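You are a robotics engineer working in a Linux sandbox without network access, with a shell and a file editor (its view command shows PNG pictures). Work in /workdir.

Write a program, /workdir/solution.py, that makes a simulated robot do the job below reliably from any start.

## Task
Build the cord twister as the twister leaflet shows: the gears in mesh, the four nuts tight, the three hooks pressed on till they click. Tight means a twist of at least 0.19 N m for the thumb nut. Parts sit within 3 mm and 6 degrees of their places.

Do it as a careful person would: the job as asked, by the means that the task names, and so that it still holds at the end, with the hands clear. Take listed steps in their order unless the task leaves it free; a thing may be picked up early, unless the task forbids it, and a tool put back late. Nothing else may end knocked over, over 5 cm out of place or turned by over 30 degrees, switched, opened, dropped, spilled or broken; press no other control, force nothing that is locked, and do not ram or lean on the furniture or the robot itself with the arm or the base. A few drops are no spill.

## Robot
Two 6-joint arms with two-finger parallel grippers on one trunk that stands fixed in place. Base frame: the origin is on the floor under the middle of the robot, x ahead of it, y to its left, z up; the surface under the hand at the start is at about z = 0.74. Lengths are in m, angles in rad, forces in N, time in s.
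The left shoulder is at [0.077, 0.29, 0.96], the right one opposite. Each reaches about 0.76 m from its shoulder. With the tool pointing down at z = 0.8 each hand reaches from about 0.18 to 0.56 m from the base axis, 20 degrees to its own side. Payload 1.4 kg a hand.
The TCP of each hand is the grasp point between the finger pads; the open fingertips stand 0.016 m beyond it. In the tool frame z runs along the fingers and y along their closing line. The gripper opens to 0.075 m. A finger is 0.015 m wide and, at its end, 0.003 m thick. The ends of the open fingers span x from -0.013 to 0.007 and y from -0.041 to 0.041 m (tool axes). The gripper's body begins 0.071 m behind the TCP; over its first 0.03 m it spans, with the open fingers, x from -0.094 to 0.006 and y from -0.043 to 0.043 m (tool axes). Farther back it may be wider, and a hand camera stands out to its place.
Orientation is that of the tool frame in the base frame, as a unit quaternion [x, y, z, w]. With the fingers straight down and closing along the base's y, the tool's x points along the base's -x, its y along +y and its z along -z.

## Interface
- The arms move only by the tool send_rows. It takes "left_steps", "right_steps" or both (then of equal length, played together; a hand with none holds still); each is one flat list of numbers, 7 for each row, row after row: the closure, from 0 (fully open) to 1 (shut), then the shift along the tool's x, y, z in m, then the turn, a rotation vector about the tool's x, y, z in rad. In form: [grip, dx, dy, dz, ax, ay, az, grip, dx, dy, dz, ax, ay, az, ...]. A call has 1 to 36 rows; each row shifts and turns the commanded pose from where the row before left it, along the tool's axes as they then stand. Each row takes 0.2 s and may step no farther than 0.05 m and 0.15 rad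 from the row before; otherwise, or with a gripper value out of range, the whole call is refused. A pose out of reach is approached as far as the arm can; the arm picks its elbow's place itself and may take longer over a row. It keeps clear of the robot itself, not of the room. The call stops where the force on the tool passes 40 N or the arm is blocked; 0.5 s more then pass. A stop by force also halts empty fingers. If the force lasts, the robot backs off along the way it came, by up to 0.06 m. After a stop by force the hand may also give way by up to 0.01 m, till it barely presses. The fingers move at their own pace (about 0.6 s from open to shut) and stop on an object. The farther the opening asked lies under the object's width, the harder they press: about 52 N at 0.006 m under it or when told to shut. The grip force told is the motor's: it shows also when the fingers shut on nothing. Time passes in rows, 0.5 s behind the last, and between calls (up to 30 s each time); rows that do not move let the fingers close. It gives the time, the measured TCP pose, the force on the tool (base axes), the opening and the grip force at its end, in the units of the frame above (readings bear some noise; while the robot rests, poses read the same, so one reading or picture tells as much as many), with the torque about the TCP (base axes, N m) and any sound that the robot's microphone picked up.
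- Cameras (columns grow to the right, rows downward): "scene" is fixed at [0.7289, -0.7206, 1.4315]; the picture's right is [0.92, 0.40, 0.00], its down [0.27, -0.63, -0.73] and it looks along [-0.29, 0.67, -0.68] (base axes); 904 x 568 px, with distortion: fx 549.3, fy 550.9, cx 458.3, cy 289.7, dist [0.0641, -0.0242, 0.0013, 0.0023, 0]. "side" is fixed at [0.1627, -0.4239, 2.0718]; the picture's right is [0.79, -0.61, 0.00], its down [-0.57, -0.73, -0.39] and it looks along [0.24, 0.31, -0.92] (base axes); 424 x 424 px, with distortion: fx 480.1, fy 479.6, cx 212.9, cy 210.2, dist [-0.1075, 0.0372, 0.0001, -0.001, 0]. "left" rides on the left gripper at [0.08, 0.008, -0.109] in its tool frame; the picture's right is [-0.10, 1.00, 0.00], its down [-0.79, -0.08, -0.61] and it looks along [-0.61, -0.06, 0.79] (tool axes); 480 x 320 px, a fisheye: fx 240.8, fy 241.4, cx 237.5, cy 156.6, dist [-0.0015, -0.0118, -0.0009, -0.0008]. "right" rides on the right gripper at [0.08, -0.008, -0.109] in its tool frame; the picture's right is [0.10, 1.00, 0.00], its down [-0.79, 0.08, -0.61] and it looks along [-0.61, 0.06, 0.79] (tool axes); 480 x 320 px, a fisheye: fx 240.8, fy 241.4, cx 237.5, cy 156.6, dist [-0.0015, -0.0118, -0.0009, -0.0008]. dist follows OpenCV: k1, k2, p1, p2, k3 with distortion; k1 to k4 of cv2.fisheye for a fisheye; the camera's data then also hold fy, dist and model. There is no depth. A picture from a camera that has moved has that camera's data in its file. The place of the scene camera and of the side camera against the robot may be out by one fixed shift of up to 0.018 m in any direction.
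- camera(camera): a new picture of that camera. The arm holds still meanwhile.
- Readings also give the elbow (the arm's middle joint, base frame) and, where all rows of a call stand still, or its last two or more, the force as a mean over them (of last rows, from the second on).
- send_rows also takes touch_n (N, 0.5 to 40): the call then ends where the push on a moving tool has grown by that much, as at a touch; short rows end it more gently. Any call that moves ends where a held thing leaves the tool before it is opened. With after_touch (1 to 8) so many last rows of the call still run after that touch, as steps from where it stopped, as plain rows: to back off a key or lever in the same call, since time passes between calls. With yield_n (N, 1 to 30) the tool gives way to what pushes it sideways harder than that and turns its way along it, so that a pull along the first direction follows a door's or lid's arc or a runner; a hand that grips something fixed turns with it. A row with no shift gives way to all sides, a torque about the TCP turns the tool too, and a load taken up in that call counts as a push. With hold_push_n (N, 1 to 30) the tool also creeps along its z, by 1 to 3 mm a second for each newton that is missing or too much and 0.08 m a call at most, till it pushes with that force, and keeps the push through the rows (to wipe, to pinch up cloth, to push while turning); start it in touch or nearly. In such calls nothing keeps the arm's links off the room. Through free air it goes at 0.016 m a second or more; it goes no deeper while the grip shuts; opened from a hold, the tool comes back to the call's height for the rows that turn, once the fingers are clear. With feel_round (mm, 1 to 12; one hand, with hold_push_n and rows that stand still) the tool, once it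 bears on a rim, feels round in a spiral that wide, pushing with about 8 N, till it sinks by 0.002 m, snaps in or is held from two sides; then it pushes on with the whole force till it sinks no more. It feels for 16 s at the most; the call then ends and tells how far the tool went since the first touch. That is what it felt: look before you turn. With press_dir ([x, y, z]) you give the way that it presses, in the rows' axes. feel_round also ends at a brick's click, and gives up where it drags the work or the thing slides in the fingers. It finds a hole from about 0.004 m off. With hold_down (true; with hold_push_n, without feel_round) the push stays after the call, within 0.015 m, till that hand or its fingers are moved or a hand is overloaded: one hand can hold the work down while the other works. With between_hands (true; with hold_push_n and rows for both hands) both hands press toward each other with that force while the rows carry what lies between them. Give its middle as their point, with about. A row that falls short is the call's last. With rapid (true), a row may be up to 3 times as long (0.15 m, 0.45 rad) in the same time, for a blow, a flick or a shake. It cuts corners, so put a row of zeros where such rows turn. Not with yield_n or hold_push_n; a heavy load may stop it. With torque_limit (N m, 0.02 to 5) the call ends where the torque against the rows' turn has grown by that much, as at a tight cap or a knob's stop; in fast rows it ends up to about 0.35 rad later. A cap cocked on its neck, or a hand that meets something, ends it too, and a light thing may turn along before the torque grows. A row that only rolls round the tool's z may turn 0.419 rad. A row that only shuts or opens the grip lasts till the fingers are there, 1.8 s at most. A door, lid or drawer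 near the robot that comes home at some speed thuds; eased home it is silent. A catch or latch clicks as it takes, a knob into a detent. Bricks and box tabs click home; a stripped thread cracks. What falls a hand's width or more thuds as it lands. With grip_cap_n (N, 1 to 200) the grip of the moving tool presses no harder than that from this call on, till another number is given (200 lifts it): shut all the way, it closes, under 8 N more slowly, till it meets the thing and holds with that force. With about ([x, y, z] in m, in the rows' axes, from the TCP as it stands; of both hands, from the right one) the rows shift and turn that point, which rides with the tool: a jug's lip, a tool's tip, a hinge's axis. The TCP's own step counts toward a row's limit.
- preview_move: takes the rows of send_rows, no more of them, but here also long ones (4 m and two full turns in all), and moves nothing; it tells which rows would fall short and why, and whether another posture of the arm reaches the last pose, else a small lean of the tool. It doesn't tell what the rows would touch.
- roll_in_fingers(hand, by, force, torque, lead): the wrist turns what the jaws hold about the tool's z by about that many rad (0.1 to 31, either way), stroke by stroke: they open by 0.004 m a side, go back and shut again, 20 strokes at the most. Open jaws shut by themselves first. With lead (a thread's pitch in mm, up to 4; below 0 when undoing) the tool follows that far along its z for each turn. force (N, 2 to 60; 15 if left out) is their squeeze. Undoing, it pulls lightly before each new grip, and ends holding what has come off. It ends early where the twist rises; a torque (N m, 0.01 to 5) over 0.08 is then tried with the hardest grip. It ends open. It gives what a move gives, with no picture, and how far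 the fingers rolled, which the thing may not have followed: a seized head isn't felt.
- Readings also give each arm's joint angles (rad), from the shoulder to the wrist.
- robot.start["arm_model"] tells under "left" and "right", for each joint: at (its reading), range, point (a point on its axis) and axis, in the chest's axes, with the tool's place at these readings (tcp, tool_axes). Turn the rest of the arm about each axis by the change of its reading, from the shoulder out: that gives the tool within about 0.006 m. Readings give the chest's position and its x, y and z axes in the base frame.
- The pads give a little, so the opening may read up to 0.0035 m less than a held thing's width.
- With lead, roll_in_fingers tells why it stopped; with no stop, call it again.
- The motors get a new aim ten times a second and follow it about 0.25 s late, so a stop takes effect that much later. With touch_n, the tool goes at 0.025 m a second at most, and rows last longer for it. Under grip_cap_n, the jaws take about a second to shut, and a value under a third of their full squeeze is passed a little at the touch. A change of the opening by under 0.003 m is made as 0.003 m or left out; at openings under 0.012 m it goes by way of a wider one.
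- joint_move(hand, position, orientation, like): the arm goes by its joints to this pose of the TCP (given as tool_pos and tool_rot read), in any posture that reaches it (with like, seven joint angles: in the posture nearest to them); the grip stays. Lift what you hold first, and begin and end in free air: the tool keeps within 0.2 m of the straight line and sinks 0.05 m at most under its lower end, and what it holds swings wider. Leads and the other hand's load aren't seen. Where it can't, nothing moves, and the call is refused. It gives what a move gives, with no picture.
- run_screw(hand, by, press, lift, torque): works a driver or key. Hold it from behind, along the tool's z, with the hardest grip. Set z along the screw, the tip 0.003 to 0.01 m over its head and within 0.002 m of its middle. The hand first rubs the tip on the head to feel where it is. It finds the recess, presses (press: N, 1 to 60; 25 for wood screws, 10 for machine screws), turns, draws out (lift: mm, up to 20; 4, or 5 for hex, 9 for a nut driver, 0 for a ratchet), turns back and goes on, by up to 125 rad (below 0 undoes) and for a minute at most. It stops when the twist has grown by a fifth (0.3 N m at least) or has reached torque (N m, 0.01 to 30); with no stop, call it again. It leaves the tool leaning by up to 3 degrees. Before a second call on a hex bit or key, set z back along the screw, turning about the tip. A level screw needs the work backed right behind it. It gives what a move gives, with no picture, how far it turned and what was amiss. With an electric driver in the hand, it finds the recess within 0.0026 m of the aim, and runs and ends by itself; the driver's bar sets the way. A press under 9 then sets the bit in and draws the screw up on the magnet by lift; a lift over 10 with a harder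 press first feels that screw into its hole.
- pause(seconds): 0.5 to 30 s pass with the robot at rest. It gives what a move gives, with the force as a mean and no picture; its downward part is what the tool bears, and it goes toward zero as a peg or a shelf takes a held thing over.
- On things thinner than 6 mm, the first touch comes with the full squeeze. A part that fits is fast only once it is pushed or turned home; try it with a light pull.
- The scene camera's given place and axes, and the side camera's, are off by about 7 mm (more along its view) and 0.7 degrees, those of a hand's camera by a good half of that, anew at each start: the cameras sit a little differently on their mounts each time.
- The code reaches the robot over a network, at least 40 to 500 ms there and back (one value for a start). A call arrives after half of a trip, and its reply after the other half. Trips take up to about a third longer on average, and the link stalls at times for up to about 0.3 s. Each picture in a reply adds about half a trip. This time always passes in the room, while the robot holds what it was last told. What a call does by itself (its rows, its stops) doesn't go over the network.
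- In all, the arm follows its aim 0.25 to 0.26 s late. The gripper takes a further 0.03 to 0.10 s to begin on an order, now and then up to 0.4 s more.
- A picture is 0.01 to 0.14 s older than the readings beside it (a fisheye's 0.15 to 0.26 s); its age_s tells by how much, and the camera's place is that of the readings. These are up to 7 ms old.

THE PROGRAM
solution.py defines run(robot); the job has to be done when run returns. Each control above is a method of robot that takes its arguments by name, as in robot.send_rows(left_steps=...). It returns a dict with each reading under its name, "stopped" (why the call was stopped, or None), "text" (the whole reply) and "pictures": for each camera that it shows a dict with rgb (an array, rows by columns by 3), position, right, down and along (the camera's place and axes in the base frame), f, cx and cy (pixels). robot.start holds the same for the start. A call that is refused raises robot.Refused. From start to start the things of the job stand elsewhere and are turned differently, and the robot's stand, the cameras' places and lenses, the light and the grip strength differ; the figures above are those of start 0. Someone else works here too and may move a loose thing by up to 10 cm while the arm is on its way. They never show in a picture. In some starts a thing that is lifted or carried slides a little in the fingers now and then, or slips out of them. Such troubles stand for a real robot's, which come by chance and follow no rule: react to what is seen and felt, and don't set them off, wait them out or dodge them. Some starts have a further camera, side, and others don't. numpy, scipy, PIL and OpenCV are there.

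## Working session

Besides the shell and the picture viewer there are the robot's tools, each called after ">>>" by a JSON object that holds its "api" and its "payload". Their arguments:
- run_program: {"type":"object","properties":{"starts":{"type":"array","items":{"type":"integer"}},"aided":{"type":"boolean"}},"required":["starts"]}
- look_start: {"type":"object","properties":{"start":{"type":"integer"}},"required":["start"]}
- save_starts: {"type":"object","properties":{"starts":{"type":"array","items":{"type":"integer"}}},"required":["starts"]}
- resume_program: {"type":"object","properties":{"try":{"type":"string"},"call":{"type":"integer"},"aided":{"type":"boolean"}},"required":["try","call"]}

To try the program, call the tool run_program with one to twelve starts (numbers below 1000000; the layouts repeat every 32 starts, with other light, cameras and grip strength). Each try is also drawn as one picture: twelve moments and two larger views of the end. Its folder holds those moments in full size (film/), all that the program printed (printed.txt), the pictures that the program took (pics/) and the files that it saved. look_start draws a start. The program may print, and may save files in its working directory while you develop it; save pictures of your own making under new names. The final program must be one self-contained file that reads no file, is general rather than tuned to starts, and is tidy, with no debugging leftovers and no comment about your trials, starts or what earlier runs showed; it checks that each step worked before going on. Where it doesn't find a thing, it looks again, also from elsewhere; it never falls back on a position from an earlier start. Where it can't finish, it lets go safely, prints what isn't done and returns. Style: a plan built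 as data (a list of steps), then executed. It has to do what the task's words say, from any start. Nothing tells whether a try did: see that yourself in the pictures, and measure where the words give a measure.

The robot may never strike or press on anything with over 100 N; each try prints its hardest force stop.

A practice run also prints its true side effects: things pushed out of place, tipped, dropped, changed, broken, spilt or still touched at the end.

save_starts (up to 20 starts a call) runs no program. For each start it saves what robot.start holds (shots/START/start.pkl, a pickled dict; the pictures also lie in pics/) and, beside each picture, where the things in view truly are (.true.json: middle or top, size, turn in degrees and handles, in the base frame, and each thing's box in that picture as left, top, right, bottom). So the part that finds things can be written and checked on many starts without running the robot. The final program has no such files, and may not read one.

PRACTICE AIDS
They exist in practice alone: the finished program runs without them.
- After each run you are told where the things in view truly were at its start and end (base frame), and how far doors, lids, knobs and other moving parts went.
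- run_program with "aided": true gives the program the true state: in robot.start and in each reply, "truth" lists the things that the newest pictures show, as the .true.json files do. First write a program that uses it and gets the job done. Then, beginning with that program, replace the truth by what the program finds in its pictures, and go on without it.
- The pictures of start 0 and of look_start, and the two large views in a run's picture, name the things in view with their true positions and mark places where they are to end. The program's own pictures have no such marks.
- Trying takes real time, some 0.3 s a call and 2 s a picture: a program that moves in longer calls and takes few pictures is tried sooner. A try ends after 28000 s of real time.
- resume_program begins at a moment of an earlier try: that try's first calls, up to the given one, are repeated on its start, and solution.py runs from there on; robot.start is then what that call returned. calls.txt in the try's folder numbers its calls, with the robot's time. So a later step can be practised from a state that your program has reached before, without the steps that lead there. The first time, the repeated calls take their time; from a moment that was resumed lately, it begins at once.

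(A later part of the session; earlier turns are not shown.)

```bash
cd /workdir && ls runs/044_start123/pics | grep png | sort -n | awk -F_ '$1>=940 && $1<=1160' | tr '\n' ' '; cat mont.py; cat src/f_hand.py
```

```text
944_left.png 951_right.png 953_right.png 955_right.png 960_right.png 962_right.png 983_right.png 985_right.png 1005_right.png 1091_right.png 1093_right.png 1095_right.png 1097_right.png 1108_left.png 1110_left.png 1112_left.png 1114_left.png 1117_left.png 1119_left.png 1121_left.png 1124_right.png 1126_right.png 1128_right.png 1130_right.png 1132_right.png 1134_right.png 1136_right.png 1141_left.png 1143_left.png 1145_left.png 1147_left.png 1149_left.png 1151_left.png 1153_left.png 1155_left.png 1157_left.png 1159_left.png import sys,cv2,numpy as np
def mont(ims,cols,out,scale=1):
    if scale>10: ims=[cv2.resize(i,None,fx=scale/max(i.shape[:2]),fy=scale/max(i.shape[:2]),interpolation=cv2.INTER_AREA) for i in ims]
    else: ims=[cv2.resize(i,None,fx=scale,fy=scale,interpolation=cv2.INTER_CUBIC if scale>1 else cv2.INTER_AREA) for i in ims]
    h=max(i.shape[0] for i in ims);w=max(i.shape[1] for i in ims)
    rows=(len(ims)+cols-1)//cols
    M=np.zeros((rows*h,cols*w,3),np.uint8)
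    for k,i in enumerate(ims): M[k//cols*h:k//cols*h+i.shape[0],k%cols*w:k%cols*w+i.shape[1]]=i
    cv2.imwrite(out,M)
if __name__=='__main__':
    ims=[]
    for f in sys.argv[3:]:
        i=cv2.imread(f)
        if not f.endswith('.jpg'): cv2.putText(i,f.split('/')[-1][:-4],(3,14),0,.5,(0,255,255),1)
        ims.append(i)
    mont(ims,int(sys.argv[1]),'/workdir/v/m.png',float(sys.argv[2]))

# ---------------------------------------------------------------- hand

FINGER_BACK = np.array([(-7.2, 0, 16), (-17.7, 0, 5), (-27.2, 0, -10), (-36.6, 0, -25), (-46.9, 0, -40)])
FINGER_OUTSIDE = np.array([(6.3, 2.3, 16), (6.8, 4.2, 3), (6.7, 6.6, -10), (8.4, 9.4, -22), (8.6, 14.7, -35),
                           (9.0, 20.3, -50)])
# Cross sections of a finger: z, then from and to in x, then its thickness.
FINGER_CUTS = np.array([(16, -7, 6.5, 3), (3, -17, 7, 4.8), (-10, -27, 7, 7.2), (-22, -35, 8, 10), (-40, -49, 9, 18),
                        (-55, -72, 9, 25), (-71, -94, 9, 27)])
OPENING = 75 * MM
# Under load the links bend on by this share of what the joints give, which the readings do not show.
FLEX = 0.1
# The springs of the joints, in N m per rad.
SPRINGS = np.array([200, 550, 200, 12, 12, 12.0])
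IDLE_HAND = Shape(hulls=[box((-110, -50, -290), (20, 50, 16)), box((0, -25, -130), (100, 25, -90))])


def hand_shape(width):
    """Fingers and palm, as they block the hand camera's view."""
    hulls = [box((-94, -46, -105), (9, 46, -66))]
    for side, (a, b) in itertools.product((1, -1), ((0, 2), (2, 3), (3, 6))):
        hulls.append([(x, side * (width / MM / 2 + y), z) for z, back, front, thick in FINGER_CUTS[[a, b]]
                      for x in (back, front) for y in (0.6, thick)])
    return Shape(hulls=hulls)


@functools.lru_cache(maxsize=64)
def hand_balls(width):
    """Balls (x, y, z, radius) that fill the fingers, the palm and the wrist."""
    balls = []
    for z in (14.5, 11, 7, 3, -2, -7, -13, -20, -28, -38, -49, -61):
        back, front, thick = (np.interp(-z, -FINGER_CUTS[:, 0], FINGER_CUTS[:, k]) for k in (1, 2, 3))
        radius = thick / 2
        count = int(np.ceil((front - back - thick) / max(3.5, 1.3 * radius))) + 1
        balls += [(x, side * (width / MM / 2 + radius), z, radius)
                  for x in np.linspace(back + radius, front - radius, count) for side in (1, -1)]
    balls += [(x, y, -78, 17) for x in np.linspace(-80, -16, 4) for y in np.linspace(-34, 34, 5)]
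    balls += [(-4, y, z, 10) for y in np.linspace(-36, 36, 9) for z in (-69, -86)]
    balls += [(-44, 0, z, 36) for z in (-120, -150, -180)] + [(-44, 0, -225, 48), (-95, 0, -168, 40)]
    return np.array(balls) * MM


def camera_balls(camera):
    """Balls that fill the hand camera and its rod."""
    lens = camera[:3, 3] / MM
    housing = lens - 4 * camera[:3, 2]
    balls = [(*(housing + camera[:3, :3] @ corner), 8) for corner in box((-6, -6, -6), (6, 6, 6))]
    balls += [(*(lens + share * (np.array([-44, 0, -112]) - lens)), 6) for share in np.linspace(0.12, 0.75, 9)]
    return np.array(balls) * MM


class Hand:
    """Moves one arm. Its public poses are true ones.

    The motors' readings differ from them by the joint offsets, the pose of the arm's stand and the tool's stretch.
    """

    def __init__(self, robot, side):
        start = robot.start
        self.robot, self.side = robot, side
        self.arm = Arm(start["arm_model"][side], np.array(start["chest position"]))
        self.told_mount = inverse(self.arm.start) @ Shot(start["pictures"][side]).told
        self.mount, self.offsets, self.stand, self.stretch = self.told_mount, np.zeros(6), pose(), pose()
        self.command = self.arm.start
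        self.gap, self.load, self.part, self.exit = OPENING, None, None, None
        self.tried, self.clicked, self.raking = [], False, False
        self.note(start)

    def note(self, reply):
        self.reply = reply
        self.reading = pose(Rotation.from_quat(reply[self.side + "_tool_rot"]).as_matrix(),
                            reply[self.side + "_tool_pos"])
        self.width = reply[self.side + "_grip_width"]
        self.clicked |= "snap" in reply["text"]
        self.force, self.torque = (np.array(reply[self.side + name]) for name in ("_contact_force", "_ft_torque"))

    def true(self, reading):
        return self.frame_at(self.arm.joints(reading))

    def joints(self, frame, least_elbow=-np.inf):
        own = inverse(self.stand) @ frame @ inverse(self.stretch)
        return self.arm.joints(own, least_elbow + self.offsets[2]) - self.offsets

    def allowed(self, frame):
        """The joints within their ranges that come nearest to the frame; its place matters more than its turn."""
        for _ in range(4):
            wanted = self.joints(frame, self.arm.low[2])
            joints = np.clip(wanted, self.arm.low, self.arm.high)
            if np.allclose(joints, wanted):
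                break
            frame = pose(self.frame_at(joints)[..., :3, :3], frame[..., :3, 3])
        return joints

    def frame_at(self, joints):
        return self.stand @ self.arm.forward(joints + self.offsets) @ self.stretch

    def margin(self, frame):
        return self.arm.margin(self.joints(frame))

    def balls(self, width, load=None):
        """Balls that fill the hand and the load, a body in the tool's axes."""
        balls = np.vstack([hand_balls(width), camera_balls(self.mount)])
        if load is None:
            return balls
        skin = apply(load.frame, np.vstack([load.shape.bulk.skin, load.shape.marks[::8, :3]]))
        return np.vstack([balls, np.c_[skin, np.zeros(len(skin))]])

    def staleness(self, frames):
        """A cost for poses like those at which something has gone wrong before."""
        cost = np.zeros(len(frames))
        for old in self.tried:
            apart = np.linalg.norm(frames[:, :3, 3] - old[:3, 3], axis=1) / (30 * MM)
            askew = np.linalg.norm(frames[:, :3, :3] - old[:3, :3], axis=(1, 2)) / 0.7
            cost += 3 * np.clip(1 - np.maximum(apart, askew) ** 2, 0, 1)
        return cost

    def bodies(self):
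        """Bodies around the hand and its forearm as they stand."""
        wrist, elbow = apply(self.aim, -self.arm.reach), np.array(self.reply[self.side + "_elbow"])
        limb = Shape(hulls=[np.vstack([box(end / MM - 50, end / MM + 50) for end in (wrist, elbow)])])
        return [Body(IDLE_HAND, self.aim), Body(limb, pose())]

    def held(self, frame=None):
        """The load as a body in the room, if there is one, with the hand where it is or at the frame."""
        return [Body(self.load.shape, (self.frame if frame is None else frame) @ self.load.frame)] if self.load else []

    def drift(self, frame):
        """How far the load is beside where the tool pose frame has it."""
        return np.linalg.norm(difference(self.frame @ self.load.frame, frame @ self.load.frame)[:2])

    def hidden_share(self, sights):
        """For each line of sight, how much of the load's outline the fingers hide."""
        ways, index = np.unique(np.round(8 * sights @ self.frame[:3, :3]), axis=0, return_inverse=True)
        points, fingers = apply(self.load.frame, self.load.shape.marks[::3, :3]), hand_shape(self.width)
        shares = [fingers.hides(eye, points[~self.load.hides(eye, points)], grown=1.5 * MM).mean()
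                  for eye in self.load.middle - 0.2 * unit(ways)]
        return np.array(shares)[index.ravel()]

    def within_reach(self, frame):
        return self.frame_at(self.allowed(frame))

    @property
    def frame(self):
        joints = self.arm.joints(self.reading)
        return self.frame_at(joints + FLEX * (joints - self.arm.joints(self.command)))

    @property
    def aim(self):
        return self.true(self.command)

    @property
    def busy(self):
        """Whether the hand is bringing a part to its place, and so has the right of way."""
        return self.part is not None and not self.raking

    def rows(self, frames, gaps, stride, twist):
        """Rows that take the command through the frames, none longer than stride or twist, to four decimals."""
        rows, command = [], self.command
        for target, gap in zip(self.arm.forward(self.allowed(np.array(frames))), gaps):
            step = difference(target, command)
            count = int(np.ceil(max(np.linalg.norm(step[:3]) / stride, np.linalg.norm(step[3:]) / twist, 1e-9)))
            for left in range(count, 0, -1):
                shift, spin = np.round(difference(target, command).reshape(2, 3) @ command[:3, :3] / left, 4).tolist()
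                command = command @ pose(turn(spin), shift)
                rows.append(([float(np.clip(1 - gap / OPENING, 0, 1)), *shift, *spin], command))
        return rows

    def play(self, frames, gaps=None, rest=0, stride=0.045, twist=0.14, **options):
        """Commands the frames in turn and rests for some rows. Gives why it stopped early, if it did."""
        frames = list(frames) + [frames[-1]] * rest
        gaps = list(np.broadcast_to(self.gap if gaps is None else gaps, len(frames) - rest))
        rows = self.rows(frames, gaps + gaps[-1:] * rest, stride, twist)
        for first in range(0, len(rows), 36):
            chunk = rows[first:first + 36]
            reply = self.robot.send_rows(**{self.side + "_steps": [x for row, _ in chunk for x in row]}, **options)
            self.note(reply)
            self.command, self.gap = chunk[-1][1], (1 - chunk[-1][0][0]) * OPENING
            if reply["stopped"] or "out of reach" in reply["text"]:
                self.command = self.reading
                return reply["stopped"] or "out of reach"
        return None

    def go(self, frames, rest=0, **options):
        """Moves through free air."""
        stopped = self.play(frames, rest=rest, **options)
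        if stopped:
            raise Trouble(f"the {self.side} hand was stopped: {stopped}")

    def settle(self, target, within=0.5 * MM, tries=4):
        """Corrects for the joints' friction till the hand is at the target."""
        for _ in range(tries):
            miss = difference(target, self.frame)
            if np.linalg.norm(miss[:3]) < within and np.linalg.norm(miss[3:]) < 12 * within:
                break
            self.go([nudged(self.aim, 0.75 * miss)], rest=2)

    def anchor(self):
        """Makes the command known, by a move of the joints to the nearest pose with some reach to spare."""
        goal = self.arm.forward(np.clip(self.arm.joints(self.reading), self.arm.low + 0.05, self.arm.high - 0.05))
        like = np.maximum(self.reply[self.side + "_joint angles"], [-9, -9, -9, self.arm.low[2] + 0.1, -9, -9, -9])
        self.note(self.robot.joint_move(hand=self.side, position=goal[:3, 3].tolist(), like=like.tolist(),
                                        orientation=Rotation.from_matrix(goal[:3, :3]).as_quat().tolist()))
        self.command = goal

    def lower(self, bottom, step=2.5 * MM, line=None):
        """Lowers the hand down to the height bottom, and tells whether it was held up before.

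        While the hand is above the pose line, its load is steered to pass where that pose has it.
        """
        free = None
        while self.frame[2, 3] > bottom:
            if self.force[2] > 16:
                return True
            before, aim = self.frame[2, 3], shifted(self.aim, -step * UP)
            if free is not None and line is not None and before > line[2, 3]:
                load = self.load.frame
                gains = [0.7, 0.7, 0, 0, 0, 0.6 * (self.load.shape.radius > 60 * MM)]
                aim = nudged(aim @ load, gains * difference(line @ load, self.frame @ load)) @ inverse(load)
            self.go([aim], rest=2, stride=5 * MM)
            state = np.array([self.frame[2, 3] - self.aim[2, 3], self.force[2]])
            free = state if free is None else free
            lag, push = state - free
            if lag > 5 * MM or push > 4 or (lag > 2 * MM and push > 1.5 and before - self.frame[2, 3] < 0.4 * step):
                return True
        return False

    def press(self, pushes, floor, creep):
        """Presses the load down with these forces in turn, keeping it upright.

        It ends where the load clicks, has crept aside by so much, or the hand gets to the height floor.
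        """
        start = self.frame
        origin = (start @ self.load.frame)[:3, 3]
        for push in pushes:
            mouth, joints = (self.frame @ self.load.frame)[:3, 3], self.joints(self.frame)
            if self.clicked or self.frame[2, 3] < floor or self.drift(start) > creep:
                break
            _, slope = jacobian(lambda step: (self.frame_at(joints + step) @ self.load.frame)[:3, 3], np.zeros(6))
            give, aside = slope.T / SPRINGS[:, None], 0.6 * self.force * [1, 1, 0]
            aside = aside / max(1, np.linalg.norm(slope @ give @ aside) / (2 * MM))
            aim = self.frame_at(self.joints(self.aim) + give @ (aside - 0.8 * (push - self.force[2]) * UP))
            aim = shifted(aim, 0.4 * (origin - mouth) * [1, 1, 0])
            aim = swung(aim, mouth, 0.7 * difference(start, self.frame)[3:])
            if self.play([aim], rest=2, stride=0.01, twist=0.04):
                break
        self.ease()

    def ease(self):
        """Stops pressing."""
        self.go([self.frame], rest=2, stride=0.01, twist=0.04)

    def withdraw(self):
        """Goes straight back to where the hand last was in free air."""
        if self.exit is not None:
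            self.go([self.exit], rest=3, stride=8 * MM, twist=0.05)
            self.exit = None

    def set_gap(self, gap, **options):
        self.go([self.aim], gaps=gap, **options)

    def look(self):
        shot = Shot(self.robot.camera(camera=self.side)["pictures"][self.side])
        shot.hand, shot.width, shot.reading = self, self.width, shot.told @ inverse(self.told_mount)
        self.place_shot(shot)
        return shot

    def place_shot(self, shot):
        shot.tool = self.true(shot.reading)
        shot.frame = shot.tool @ self.mount
        shot.blockers = [Body(hand_shape(shot.width), shot.tool)]


def find_mount(hand, shots):
    """The camera's true place on the hand, and its doubt, from the outline of the dark fingers."""
    def outline(shot, mount):
        shot.frame = mount
        marks, inward = [], []
        for side in (1, -1):
            for line, way in ((FINGER_BACK, side), (FINGER_OUTSIDE, -side)):
                if line is FINGER_OUTSIDE or shot.width > 30 * MM:
                    marks.append(path_marks((line + (0, shot.width / MM / 2 + 0.6, 0)) * (1, side, 1), 2.5))
                    inward += [way] * len(marks[-1])
        points, directions = np.vstack(marks)[:, :3] * MM, np.vstack(marks)[:, 3:]
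        pixels = shot.pixels(points)
        along = unit(shot.pixels(points + 1e-4 * directions) - pixels)
        normals = np.c_[-along[:, 1], along[:, 0]]
        return points, pixels, normals * (np.sign(normals[:, 0]) * inward)[:, None]

    def darkening(shot, pixels, normals, half):
        return (shot.sample(pixels - half * normals) - shot.sample(pixels + half * normals)).mean(-1)

    shifts = np.stack(grid(np.arange(-24, 25.0), np.arange(-24, 25.0)), -1)
    score = 0
    for shot in shots:
        _, pixels, normals = outline(shot, hand.told_mount)
        score = score + darkening(shot, pixels + shifts[:, None], normals, 3).clip(-30, 30).mean(1)
    sideways = -shifts[score.argmax()] / shots[0].focal * np.linalg.norm(hand.told_mount[:3, 3])
    mount = shifted(hand.told_mount, hand.told_mount[:3, :2] @ sideways)
    known = np.linalg.inv(spread(4 * MM, 0.35 * DEG))
    for sigma in (5, 4, 3, 2, 1.5, 1, 1):
        normal, pull = known, known @ difference(mount, hand.told_mount)
        for shot in shots:
            points, pixels, normals = outline(shot, mount)
            steps = np.arange(-2 * sigma, 2 * sigma + 0.01, 0.1)
            contrast = darkening(shot, pixels + steps[:, None, None] * normals, normals, 0.8)
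            best = (contrast * np.exp(-0.1 * (steps / sigma) ** 2)[:, None]).argmax(0)
            targets = pixels + steps[best, None] * normals

            def misses(step):
                shot.frame = nudged(mount, step)
                return ((shot.pixels(points) - targets) * normals).sum(1)

            miss, slope = jacobian(misses, np.zeros(6))
            weights = np.clip(contrast.max(0) / 12 - 0.2, 0, 1) / (1 + (miss / (0.6 * sigma)) ** 2) / len(shots)
            normal, pull = normal + slope.T @ (weights[:, None] * slope), pull + slope.T @ (weights * miss)
        mount = nudged(mount, -np.linalg.solve(normal, pull))
    return mount, np.linalg.inv(normal)
```

```bash
cd /workdir/runs/044_start123/pics && python ../../../mont.py 3 480 983_right.png 985_right.png 1005_right.png 1091_right.png 1093_right.png 1095_right.png 1097_right.png 1108_left.png 1110_left.png 1112_left.png 1114_left.png 1117_left.png
```

```text
(no output)
```

View /workdir/v/m.png

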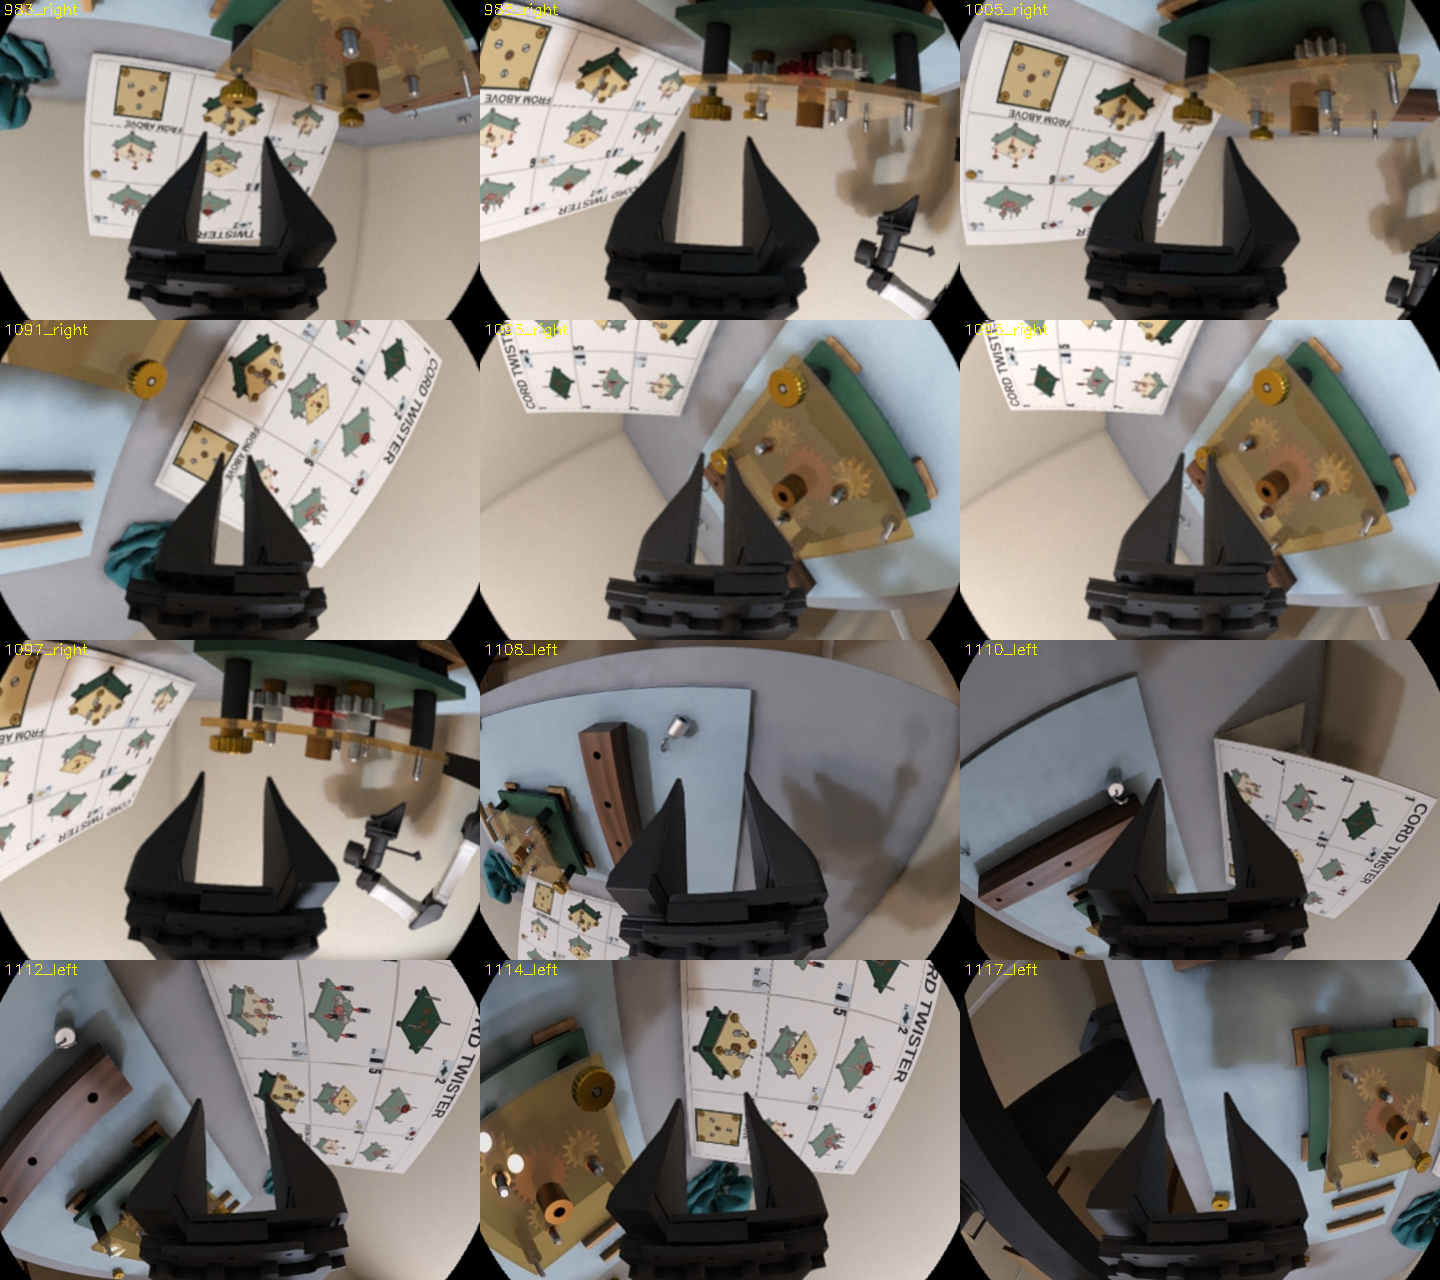

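```bash
cd /workdir && cat src/d_parts.py
```

```text
# ---------------------------------------------------------------- the kit (mm)

TABLE_LEVEL, MAT_LEVEL, PLATE_LEVEL = 0.740, 0.748, 0.778
SHAFT_CIRCLE = 40.5
BUSHES = [(0.0, 0.0)] + [(SHAFT_CIRCLE * np.cos(a), SHAFT_CIRCLE * np.sin(a)) for a in np.radians([0, 120, 240])]
STUDS = [(58.0, 58.0), (58.0, -58.0), (-58.0, 58.0), (-58.0, -58.0)]
BUSH_TOP, STUD_TOP = 12.2, 54.3

BASE = Shape(
    cylinders=[(x, y, 0, BUSH_TOP, 9.3) for x, y in BUSHES] + [(x, y, 0, STUD_TOP, 2.8) for x, y in STUDS],
    hulls=[box((-78, -78, -8), (78, 78, 0))],
    marks=[square_marks(78, 78, 0), square_marks(78, 78, -8)]
    + [ring_marks(x, y, z, r) for x, y in BUSHES for z, r in ((0, 9.3), (BUSH_TOP, 9.3), (BUSH_TOP, 3.5))],
    sides=[(x, y, 0, BUSH_TOP, 9.3) for x, y in BUSHES])


def gear_shape(teeth, root, tip, bottom, top, hub_top, height):
    hub, shaft = 7.9, 3.7
    flank = np.array([(root, -2.15), (tip, -1.0), (tip, 1.0), (root, 2.15)])
    marks = [ring_marks(0, 0, z, r) for z, r in ((top, hub), (hub_top, hub), (hub_top, shaft), (height, 2.3))]
    hulls = []
    for spin in about("z", np.arange(teeth) * 2 * np.pi / teeth):
        faces = [np.c_[flank, [z] * 4] @ spin.T for z in (bottom, top)]
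        hulls.append(np.vstack(faces))
        for a, b, c, d in faces:
            marks += [path_marks([a, b]), path_marks([c, d]), np.r_[(b + c) / 2, unit(c - b)][None]]
    round_parts = [(0, 0, 0, height, shaft), (0, 0, top, hub_top, hub)]
    return Shape(round_parts + [(0, 0, bottom, top, root)], hulls, marks,
                 sides=[(0, 0, 1, bottom, shaft), round_parts[1], (0, 0, hub_top, height - 2, shaft)],
                 bulk=Shape(round_parts + [(0, 0, bottom, top, tip)]))


DRIVE_GEAR = gear_shape(20, 22.0, 27.0, 34.0, 43.2, 54.5, 70.0)
DRIVE_DISC = Shape([(0, 0, 34, 43.2, 25.5), (0, 0, 43.2, 54.5, 7.9)])
SMALL_GEAR = gear_shape(12, 12.0, 16.9, 11.7, 20.8, 32.2, 52.0)
SPACER = Shape([(0, 0, 0, 35.5, 7.9)], marks=[ring_marks(0, 0, z, r) for z in (0, 35.5) for r in (7.9, 3.8)])
NUT = Shape([(0, 0, 0, 6, 6.9), (0, 0, 6, 14, 12.4)],
            marks=[ring_marks(0, 0, z, r) for z, r in ((0, 3.1), (0, 6.9), (6, 6.9), (6, 12.4), (14, 12.4), (14, 3.1))])
HOOK = Shape([(0, 0, 0, 17, 8.7)], marks=[ring_marks(0, 0, z, r) for z, r in ((0, 3.9), (0, 8.7), (17, 8.7))],
             wire=[(0, 0, 17), (0, 0, 23.5)] + [(6.9 * np.cos(a), 0, 33.2 + 6.9 * np.sin(a))
                                                for a in np.radians(np.arange(-45, 176, 20))],
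             bulk=Shape([(0, 0, 0, 17, 8.7), (0, 0, 17, 25, 1.5), (0, 0, 25, 41, 8)]))
COVER = Shape(
    cylinders=[(0, 0, 4, 22.5, 10.8)], hulls=[box((-72, -72, 0), (72, 72, 4))],
    marks=[square_marks(72, 72, 0), square_marks(72, 72, 4)]
    + [ring_marks(0, 0, z, r) for z, r in ((4, 10.8), (22.5, 10.8), (22.5, 4.3))]
    + [ring_marks(x, y, 4, 3.7) for x, y in STUDS] + [ring_marks(x, y, 4, 6.9) for x, y in BUSHES[1:]])
SHAFT_END = Shape([(0, 0, 41, 51, 3.7)], marks=[ring_marks(0, 0, 52.5, 2.3)])
TWISTER = Shape(hulls=[box((-72, -72, 0), (72, 72, 58))])

# The work station, in the axes of the base.
MAT = Shape(hulls=[box((-205, -322, -60), (125, 320, -30))])
STOPS = Shape(hulls=[box((-82, -82, -30), (82, 82, -21)), box((-75, -75, -30), (75, 75, -9))])
RACK = Shape(hulls=[box((-171, 155, -30), (85, 195.5, 8))])
RACK_HOLES = [(-25, 175), (-85, 175), (-145, 175)]
RAILS = Shape(hulls=[box((-25, -268, -30), (95, -180, -14))])
LEAFLET = Shape(hulls=[[(x, y, z) for y in (-212, 212) for x, z in ((0, 0), (158, 276), (212, 0))]])
LEAFLET_PLACE = np.array([175, 38, -36]) * MM
TABLE = Shape(hulls=[box((-245, -1000, -136), (1000, 1000, -38))])

# The robot's own stand, in the robot's axes.
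STAND = Shape(cylinders=[(60, y, 850, 1000, 75) for y in (-300, 300)],
              hulls=[box((-100, -450, 794), (177, 450, 866)), box((-100, -125, 600), (125, 125, 808))])
```

```bash
cd /workdir && cat src/e_vision.py; cat dev/h.py; cat dev/off.py; cat runs/044_start123/pics/1005_right.json
```

```text
# ---------------------------------------------------------------- pictures

# How many pixels white spreads into black in a picture.
BLOOM = 0.7


class Shot:
    """One picture with its lens, the camera's pose and the bodies of the hand that took it."""

    def __init__(self, picture):
        self.rgb = np.asarray(picture["rgb"])
        self.focal = np.array([picture["f"], picture.get("fy", picture["f"])], float)
        self.centre = np.array([picture["cx"], picture["cy"]], float)
        self.lens = np.array(picture.get("dist", np.zeros(5)), float)
        self.fisheye = picture.get("model") == "fisheye"
        axes = np.array([picture["right"], picture["down"], picture["along"]], float).T
        self.told = pose(Rotation.from_matrix(axes).as_matrix(), picture["position"])
        self.frame, self.blockers = self.told, []
        self.prepare()

    def prepare(self):
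        self.image = cv2.GaussianBlur(self.rgb.astype(np.float32), (0, 0), 0.7)
        across, down = (cv2.Sobel(self.image, cv2.CV_32F, *order, scale=1 / 8) for order in ((1, 0), (0, 1)))
        xx, xy, yy = (across * across).sum(2), (across * down).sum(2), (down * down).sum(2)
        self.grain = np.sqrt(np.median(xx + yy))
        self.slant = np.dstack([xx - yy, 2 * xy]) / (xx + yy + (3 + 2 * self.grain) ** 2)[..., None]

    @property
    def eye(self):
        return self.frame[:3, 3]

    def from_tool(self):
        """The same shot in the axes of its tool."""
        shot, back = copy.copy(self), inverse(self.tool)
        shot.frame, shot.blockers = back @ self.frame, [Body(b.shape, back @ b.frame) for b in self.blockers]
        return shot

    def pixels(self, points):
        local = (np.asarray(points) - self.eye) @ self.frame[:3, :3]
        x, y, z = np.moveaxis(local, -1, 0)
        k = self.lens
        if self.fisheye:
            radius = np.hypot(x, y) + 1e-12
            angle = np.arctan2(radius, z)
            square = np.minimum(angle * angle, 2)
            gain = angle * (1 + square * (k[0] + square * (k[1] + square * (k[2] + square * k[3])))) / radius
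            return np.stack([x * gain, y * gain], -1) * self.focal + self.centre
        x, y = x / np.maximum(z, 1e-3), y / np.maximum(z, 1e-3)
        square = np.minimum(x * x + y * y, 1.5)
        gain = 1 + square * (k[0] + square * (k[1] + square * k[4]))
        return np.stack([x * gain + 2 * k[2] * x * y + k[3] * (square + 2 * x * x),
                         y * gain + 2 * k[3] * x * y + k[2] * (square + 2 * y * y)], -1) * self.focal + self.centre

    def rays(self, pixels):
        matrix = np.array([[self.focal[0], 0, self.centre[0]], [0, self.focal[1], self.centre[1]], [0, 0, 1]])
        straighten = cv2.fisheye.undistortPoints if self.fisheye else cv2.undistortPoints
        flat = straighten(np.array(pixels, float).reshape(-1, 1, 2), matrix, self.lens).reshape(-1, 2)
        return unit(np.c_[flat, np.ones(len(flat))]) @ self.frame[:3, :3].T

    def on_level(self, pixels, z):
        rays = self.rays(pixels)
        return self.eye + rays * ((z - self.eye[2]) / np.minimum(rays[:, 2], -0.02))[:, None]

    def shows(self, points, others=(), grown=-0.2 * MM):
        """Which points are inside the picture and behind neither the hand nor the other bodies."""
        pixels = self.pixels(points)
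        seen = ((pixels > 3) & (pixels < np.array(self.rgb.shape[1::-1]) - 4)).all(1)
        if self.fisheye:
            seen &= np.linalg.norm((pixels - self.centre) / self.focal, axis=1) < 1
        for body, margin in [(b, 1.5 * MM) for b in self.blockers] + [(b, grown) for b in others]:
            if seen.any():
                rays, centre = points[seen] - self.eye, body.middle - self.eye
                along = np.clip(rays @ centre / (rays * rays).sum(1), 0, 1)
                near = np.linalg.norm(along[:, None] * rays - centre, axis=1) < body.shape.radius + 2 * abs(margin)
                if near.any():
                    near = np.flatnonzero(seen)[near]
                    seen[near] = ~body.hides(self.eye, points[near], grown=margin)
        return seen

    def sample(self, pixels, image=None, smooth=cv2.INTER_LINEAR):
        image = self.image if image is None else image
        pixels = np.asarray(pixels, np.float32)
        flat = pixels.reshape(-1, 1, 2) if pixels.ndim < 3 else pixels
        values = cv2.remap(image, flat, None, smooth, borderMode=cv2.BORDER_REPLICATE)
        return values.reshape(pixels.shape[:-1] + image.shape[2:])

    def outline(self, body, others=()):
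        """The body's visible edge points, their pixels and edge normals, and the share in view."""
        eye = apply(inverse(body.frame), self.eye)
        local, directions = body.shape.edges(eye)
        facing = ~body.shape.hides(eye, local)
        local, directions = local[facing], directions[facing]
        seen = self.shows(apply(body.frame, local), others)
        local, directions = local[seen], directions[seen]
        pixels = self.pixels(apply(body.frame, local))
        along = unit(self.pixels(apply(body.frame, local + 1e-4 * directions)) - pixels)
        return local, pixels, np.c_[-along[:, 1], along[:, 0]], seen.mean()

    def agreement(self, pixels, normals):
        """Per edge point, from 1 on an edge that runs the right way to -1 on one that runs across."""
        double = np.c_[normals[:, 0] ** 2 - normals[:, 1] ** 2, 2 * normals[:, 0] * normals[:, 1]]
        return (self.sample(pixels, self.slant) * double).sum(-1)

    def nearest_edges(self, pixels, normals, sigma):
        """Offsets to the likeliest edge along each normal, and how much each one counts."""
        steps = np.arange(-np.ceil(2.5 * sigma) - 0.5, np.ceil(2.5 * sigma) + 0.51, 0.5)
        lines = pixels[:, None] + steps[:, None] * normals[:, None]
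        along = np.c_[normals[:, 1], -normals[:, 0]][:, None]
        colour = sum(self.sample(lines + k * along, smooth=cv2.INTER_CUBIC) for k in (-1, 0, 1)) / 3
        slope, steps = np.linalg.norm(colour[:, 2:] - colour[:, :-2], axis=2), steps[1:-1]
        peak = (slope[:, 1:-1] >= slope[:, :-2]) & (slope[:, 1:-1] > slope[:, 2:])
        score = peak * np.minimum(slope[:, 1:-1], 25) * np.exp(-0.5 * (steps[1:-1] / sigma) ** 2)
        row, best = np.arange(len(pixels)), score.argmax(1) + 1
        before, top, after = slope[row, best - 1], slope[row, best], slope[row, best + 1]
        offsets = steps[best] + np.clip(0.25 * (before - after) / np.minimum(before - 2 * top + after, -1e-6), -1, 1)
        behind, ahead = (colour[row, np.clip(best + 1 + k, 0, len(steps) + 1)].mean(1) + 5 for k in (-3, 3))
        offsets = offsets + BLOOM * (ahead - behind) / (ahead + behind)
        return offsets, (score.max(1) > 0) * np.clip((top - 1 - self.grain) / 8, 0, 1)

    def hits(self, pixels, normals):
        """Per edge point, how well it lies on an edge of the picture (0 to 1)."""
        offsets, weights = self.nearest_edges(pixels, normals, 1.0)
        straight = self.agreement(pixels + offsets[:, None] * normals, normals)
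        return weights * np.exp(-(offsets / 1.1) ** 2) * np.clip(straight * 2, 0, 1)

    def support(self, body, others):
        """How well the points of the body's outline lie on edges, what each of them counts, and the share in view."""
        _, pixels, normals, share = self.outline(body, others)
        if len(pixels) < 8:
            return np.zeros(1), np.full(1, 1e-9), 0.0
        _, cell, crowd = np.unique(np.round(pixels / 3) @ [1, 1000], return_inverse=True, return_counts=True)
        return self.hits(pixels, normals), 1 / crowd[cell], share

    def match(self, body, others=()):
        """How well the body's outline lies on edges of the picture (0 to 1), and the share in view."""
        hits, weights, share = self.support(body, others)
        return float(np.average(hits, weights=weights)), share

    def evidence(self, body, others=()):
        """How much of the body's outline the picture confirms, less a little for the rest."""
        hits, weights, _ = self.support(body, others)
        return float((hits - 0.15) @ weights)

    def slide(self, body, others=()):
        """The body's frame, moved across the line of sight within its doubt to where it fits best, and that fit."""
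        _, pixels, normals, _ = self.outline(body, others)
        if len(pixels) < 8:
            return body.frame, 0.0
        middle = body.middle
        _, gain = jacobian(lambda step: self.pixels(middle + step), np.zeros(3))
        blur = gain @ body.doubt[:3, :3] @ gain.T + 0.01 * np.eye(2)
        reach = np.minimum(np.ceil(3 * np.sqrt(np.diag(blur) + 1)), 30)
        thin = slice(None, None, 1 + len(pixels) // 120)
        best = np.zeros(2)
        for xs, ys in ([np.arange(-r, r + 1, 2.0) for r in reach], [(-1, 0, 1)] * 2):
            shifts = best + np.stack(grid(xs, ys), -1)
            score = self.agreement(pixels[thin] + shifts[:, None], normals[thin]).mean(1)
            score -= 0.012 * (shifts @ np.linalg.inv(blur + np.eye(2)) * shifts).sum(1)
            best = shifts[score.argmax()]
        return shifted(body.frame, body.doubt[:3, :3] @ gain.T @ np.linalg.solve(blur, best)), float(score.max())


def fit(body, shots, others=(), start=None, sigmas=(2.5, 1.8, 1.3, 1.0, 1.0), noise=1.2):
    """The body's pose and doubt after matching its edges in the shots, weighed against what was known."""
    moved = Body(body.shape, body.frame if start is None else start)
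    known = np.linalg.inv(body.doubt)
    normal = known
    for sigma in sigmas:
        found = []
        for shot in shots:
            local, pixels, normals, _ = shot.outline(moved, others)
            if len(local) >= 8:
                offsets, weights = shot.nearest_edges(pixels, normals, sigma)
                targets = pixels + offsets[:, None] * normals
                weights = weights * np.clip(0.3 + 1.5 * shot.agreement(targets, normals), 0.05, 1)
                found.append((shot, local, normals, targets, weights))
        for _ in range(2):
            normal, pull = known, known @ difference(moved.frame, body.frame)
            for shot, local, normals, targets, weights in found:
                points = apply(moved.frame, local)
                miss, slope = jacobian(lambda s: ((shot.pixels(points + s) - targets) * normals).sum(1), np.zeros(3))
                slope = np.c_[slope, np.cross(points - moved.frame[:3, 3], slope)]
                weights = weights / (1 + (miss / (0.5 * sigma)) ** 2) / noise ** 2
                normal, pull = normal + slope.T @ (weights[:, None] * slope), pull + slope.T @ (weights * miss)
            moved.frame = nudged(moved.frame, -np.linalg.solve(normal, pull))
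    moved.doubt = np.linalg.inv(normal)
    return moved


def track(body, shot, others=()):
    """Follows a body into a new shot. Gives the body, how well it matches, and the share in view."""
    tries = [fit(body, [shot], others, start) for start in (body.frame, shot.slide(body, others)[0])]
    scores = [shot.match(found, others) for found in tries]
    best = int(scores[1][0] > scores[0][0] + 0.02)
    return tries[best], *scores[best]

# full-plan harness with logs and checkpoints. set RESUME={start:(try,step)} / STOP before exec
exec(open('/workdir/dev/rt.py').read())
START=int(os.getcwd().split('start')[-1])
def _things(r):
    t=r.last_truth;return t['things'] if isinstance(t,dict) else (t or [])
def nearest_truth(r,kind,c):
    T=[t for t in _things(r) if KINDS_BY.get(t['name']) is kind]
    if not T: return 'no truth'
    t=min(T,key=lambda t:np.linalg.norm(np.array(t['centre'])-c));return f"TRUE {mm(np.array(t['centre'])-c,0)} tilt {t['tilt']} yaw {t['yaw']}"
def wrapfn(owner,name,after=None,before=None,quiet=False):
    f=getattr(owner,name)
    def g(*a,**k):
        if before: before(*a,**k)
        v=VERBOSE[0];t0=time.process_time()
        if quiet: VERBOSE[0]=0
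        try: r=f(*a,**k)
        finally: VERBOSE[0]=v
        if after: after(r,time.process_time()-t0,*a,**k)
        return r
    g.__name__=f.__name__;g.__qualname__=f.__qualname__;g.__module__=f.__module__;setattr(owner,name,g)
def ov(shot,body,others,tag):
    n=len(TRACKS);TRACKS.append(0);os.makedirs('ov',exist_ok=True)
    half=min(200,int(max(body.shape.radius*1.3,.03)*240/np.linalg.norm(body.middle-shot.eye)));z=max(2,int(round(150/half)))
    im=draw(shot,[body],z,others,centre=body.middle,half=half,gamma=.75);cv2.putText(im,f'{n} {tag}',(3,14),0,.5,(0,255,255));cv2.imwrite(f'ov/{n:03d}.jpg',im);return n
def tiltof(T): return round(float(np.degrees(np.arctan2(-T[2,0],-T[2,2]))))
def _id(r,t,kind,place,level,shots,others):
    n=[ov(s,_track(Body(kind.shape,r[0].frame,spread(.003,.01)),s,others)[0],others,f'id {r[1]:.2f}') for s in shots]
    os.makedirs('id',exist_ok=True);dump((kind,place,level,shots,others,_things(ROBOT[0])),f'id/{n[0]:03d}.pkl')
    say(f'  IDENT ov{n} {kind.name} at {mm(r[0].middle,0)} asked {mm(place,0)} sc {r[1]:.2f} tilt {dg(np.arccos(r[0].frame[2,2]),0)} head {dg(heading(r[0].frame[:3,2]),0)} {t:.1f}s',nearest_truth(ROBOT[0],kind,r[0].middle))
wrapfn(M,'identify',_id,quiet=True);wrapfn(M,'follow',quiet=True)
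def _pm(m,t,hands,part,goals,spots,obs,dis=None):
    if spots or goals[0][0] is not part.frame or not is_easy(m): say(f'  PLAN {part.kind.name} at {mm(part.middle,0)} spots {len(spots)} {t:.1f}s ->',m and f'{m.hand.side} cost {m.cost:.1f} w {m.width*1e3:.0f} tilt {tiltof(m.pick)}>{tiltof(m.put)} final {m.final} to {mm(m.goal[:3,3],0)}')
wrapfn(M,'plan_move',_pm)
_ins={}
def _insb(c,hand,shot):
    _ins['f']=hand.load.frame;os.makedirs('ins',exist_ok=True);dump((hand.load,hand.part.kind,shot,c.others(),_things(ROBOT[0])),f'ins/{len(TRACKS):03d}.pkl')
def _insa(r,t,c,hand,shot):
    v=shot.from_tool();o=[Body(b.shape,inverse(shot.tool)@b.frame) for b in c.others()];sc,sh=v.match(hand.load,o)
    say(f'  INSPECT ov{ov(v,hand.load,o,"held")} sc {sc:.2f} sh {sh:.2f} moved {pdiff(hand.load.frame,_ins["f"])} at {mm(hand.load.frame[:3,3])} tilt {dg(np.arccos((shot.tool@hand.load.frame)[2,2]))}',nearest_truth(ROBOT[0],hand.part.kind,apply(shot.tool,hand.load.middle)))
wrapfn(M.Handler,'inspect',_insa,_insb,quiet=True)
def _ga(r,t,c,part,seat,shot,high):
    B=_sb[0];_l=max(LASTT[-9 if part.kind.teeth>1 else -3:],key=lambda e:e[1]);_lt=((inverse(B)@_l[0].frame)[:3,3]-seat.place,_l[1]);b=Body(part.shape,B@inverse(c.base.frame)@part.frame)
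    say(f'  GAUGE ov{ov(shot,b,c.others(part),"gauge")} {part.kind.name} {r} h {mm(_lt[0][2])} sc {_lt[1]:.2f}/ {shot.match(b,c.others(part))[0]:.2f}',nearest_truth(ROBOT[0],part.kind,part.middle))
wrapfn(M.Builder,'gauge',_ga,quiet=True)
_sb=[None]
def _sba(r,t,c,shot): _sb[0]=r.frame;say('  SIGHT',pdiff(r.frame,c.base.frame),mm(np.sqrt(np.diag(r.doubt))[:3]))
wrapfn(M.Builder,'sight_base',_sba,quiet=True)
def _wa(r,t,c,h,s):
    o=c.partner(h);e=apply(o.frame,o.mount[:3,3]);e1=apply(h.frame,h.mount[:3,3]);m=h.held()[0].middle;NOTE.append('W' if r else 'noW')
    say(f'  WATCH {r} {t:.1f}s dist {mm(np.linalg.norm(m-e),0)} elev {dg(np.arcsin(unit(e-m)[2]),0)} apart {dg(np.arccos(unit(e-m)@unit(e1-m)),0)}')
wrapfn(M.Builder,'watch',_wa)
wrapfn(M.Builder,'cross_check',before=lambda c,h,s,b,shot:(os.makedirs('cc',exist_ok=True),dump((c,h.side,s,b,shot),f'cc/{len(TRACKS):03d}.pkl'),say('  CROSS')))
wrapfn(M.Builder,'sight_seat',lambda r,t,c,s,shot:s.kind is STRAND_HOOK and say('  SHAFT',pdiff(r,_sb[0])),quiet=True)
wrapfn(M.Builder,'plan_strokes',lambda r,t,c,n:say(f'  STROKES {r[0].side} tilt {tiltof(r[1])} at {mm(r[1][:3,3])} {dg(r[2])}..{dg(r[3])} {t:.1f}s'))
wrapfn(M.Builder,'line_up',lambda r,t,c,h,s,tool,height,w:say('  LINED',pdiff(h.frame,r)))
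wrapfn(M.Builder,'slide_on',lambda r,t,c,h,s,tool,rest:say('  SLID',r,pdiff(h.frame,tool),'rest',mm(rest)))
wrapfn(M.Builder,'click_on',lambda r,t,c,h,tool:(say('  CLICK',r,pdiff(h.frame,tool)),NOTE.append('snap' if r else 'JAM')))
wrapfn(M.Builder,'enter',lambda r,t,c,h,rim:(say('  ENTER',r,pdiff(h.frame@h.load.frame,rim@h.load.frame),'F',h.force),NOTE.append(h.part.kind.name[-3:] if r else 'x')))
def _pp(P,t,c,p,*hyp): f=P.pusher and (P.pusher,P.start,P.shift);say(f'  PUSH{"?"*len(hyp[:1])} worth {mm(P.worth,0)} {p.kind.name} at {mm(apply(inverse(c.base.frame),p.middle),0)} {t:.0f}s',f and f'{f[0].hand.side} gap {f[0].gap} tilt {dg(np.arccos(-f[1][2,2]),0)} q {dg(f[0].hand.joints(f[1]),0)} by {mm(f[2],0)} rod {f[0].hand.load and dg(np.arccos((f[1]@f[0].hand.load.frame)[2,2]),0)}')
wrapfn(M.Fetcher,'push',before=lambda c,p,P:P.pusher and (NOTE.append('rake' if P.pusher.hand.part else 'push'),say('  DO PUSH')))
wrapfn(M,'plan_push',_pp)
_easef=M.Hand.ease
def _ease(h):
    if h.load is not None: say('  EASE F',h.force,'axis',dg((h.frame@h.load.frame)[:2,2]),'z',mm((h.frame@h.load.frame)[:3,3]))
    _easef(h)
_ease.__name__='ease';M.Hand.ease=_ease
wrapfn(M.Builder,'jiggle',before=lambda c,h,r,t:(say('  JIGGLE',mm(r)),NOTE.append('jig')))
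_lowf=M.Hand.lower
def _low(h,bottom,step=.0025,line=None):
    if line is None: return _lowf(h,bottom,step)
    tr=[];go=h.go
    def g(*a,**k): go(*a,**k);tr.append(difference(h.frame@h.load.frame,line@h.load.frame))
    h.go=g
    try: r=_lowf(h,bottom,step,line)
    finally: del h.go
    fr=[d for d in tr if d[2]>-.001] or tr[:1]
    say(f'  TAP {h.part.kind.name} {"blocked" if r else "IN"} free {mm(fr[-1][:3])} {dg(fr[-1][3:])} end {mm(tr[-1][:3])} tilt {tiltof(h.frame)}');return r
_low.__name__='lower';M.Hand.lower=_low
ROBOT=[None];NOTE=[]
def _print(*a): say('!!!',*a);print(f'#{ROBOT[0].n}',*a)
M.print=_print
def run(robot):
    t0=time.time();res=globals().get('RESUME',{}).get(START);VERBOSE[0]=2
    if res:
        d=f'/workdir/runs/{res[0]}_start{START}';n=int([l for l in open(d+'/log.txt') if l.startswith(f'== checkpoint {res[1]} ')][-1].split()[4])
        robot=Spy(robot,n);builder,k=undump(f'{d}/cp_{res[1]}.pkl',robot),res[1]
        plan=builder.plan
        for h in builder.hands: h.__dict__.setdefault('raking',False)
    else:
        robot=Spy(robot);builder=Builder(robot);plan=builder.plan=[s for s in M.make_plan() if not globals().get('SKIP',lambda n:False)(s[0])];k=0
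    ROBOT[0]=robot
    try:
        if 'experiment' in globals(): return experiment(robot,builder,plan)
        while plan and k<globals().get('STOP',99):
            dump(builder,f'cp_{k}.pkl');say(f'== checkpoint {k} call {robot.n} {plan[0][0]} real {time.time()-t0:.0f} cpu {time.process_time():.0f} MB {__import__("resource").getrusage(0).ru_maxrss//1024}')
            if not M.carry_out(builder,*plan[0]): break
            plan.pop(0);k+=1
        dump(builder,f'cp_{k}e.pkl');say(f'== checkpoint {k}e call {robot.n}')
        M.carry_out(builder,'clear',M.clear_hands)
    except Exception:
        say(traceback.format_exc());print(traceback.format_exc().split('\n')[-2:])
    print('left',len(plan),plan and plan[0][0],' '.join(NOTE),f'calls {robot.n} real {time.time()-t0:.0f} cpu {time.process_time():.0f} MB {__import__("resource").getrusage(0).ru_maxrss//1024}')
import os;os.makedirs('/tmp/w',exist_ok=True);os.chdir('/tmp/w')
exec(open('/workdir/dev/rt.py').read())
def upright_crop(s,c,half,n=200,gamma=.75):
    w=unit(c-s.eye);r=unit(np.cross(w,UP));d=np.cross(w,r)
    xs=np.linspace(-half,half,n);Y,X=np.meshgrid(xs,xs,indexing='ij')
    im=s.sample(s.pixels(c+X[...,None]*r+Y[...,None]*d),s.rgb,cv2.INTER_CUBIC)[:,:,::-1].copy()
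    im=(255*(im/255.)**gamma).astype(np.uint8)
    cv2.putText(im,'%d'%np.degrees(np.arcsin(-w[2])),(2,12),0,.4,(0,255,255));return im
{"position": [0.565, -0.1582, 0.8658], "right": [-0.784, 0.6206, 0.0155], "down": [0.0721, 0.0662, 0.9952], "along": [0.6166, 0.7813, -0.0967], "f": 240.8, "cx": 237.5, "cy": 156.6, "fy": 241.4, "dist": [-0.0015, -0.0118, -0.0009, -0.0008], "model": "fisheye", "age_s": 0.242}
```

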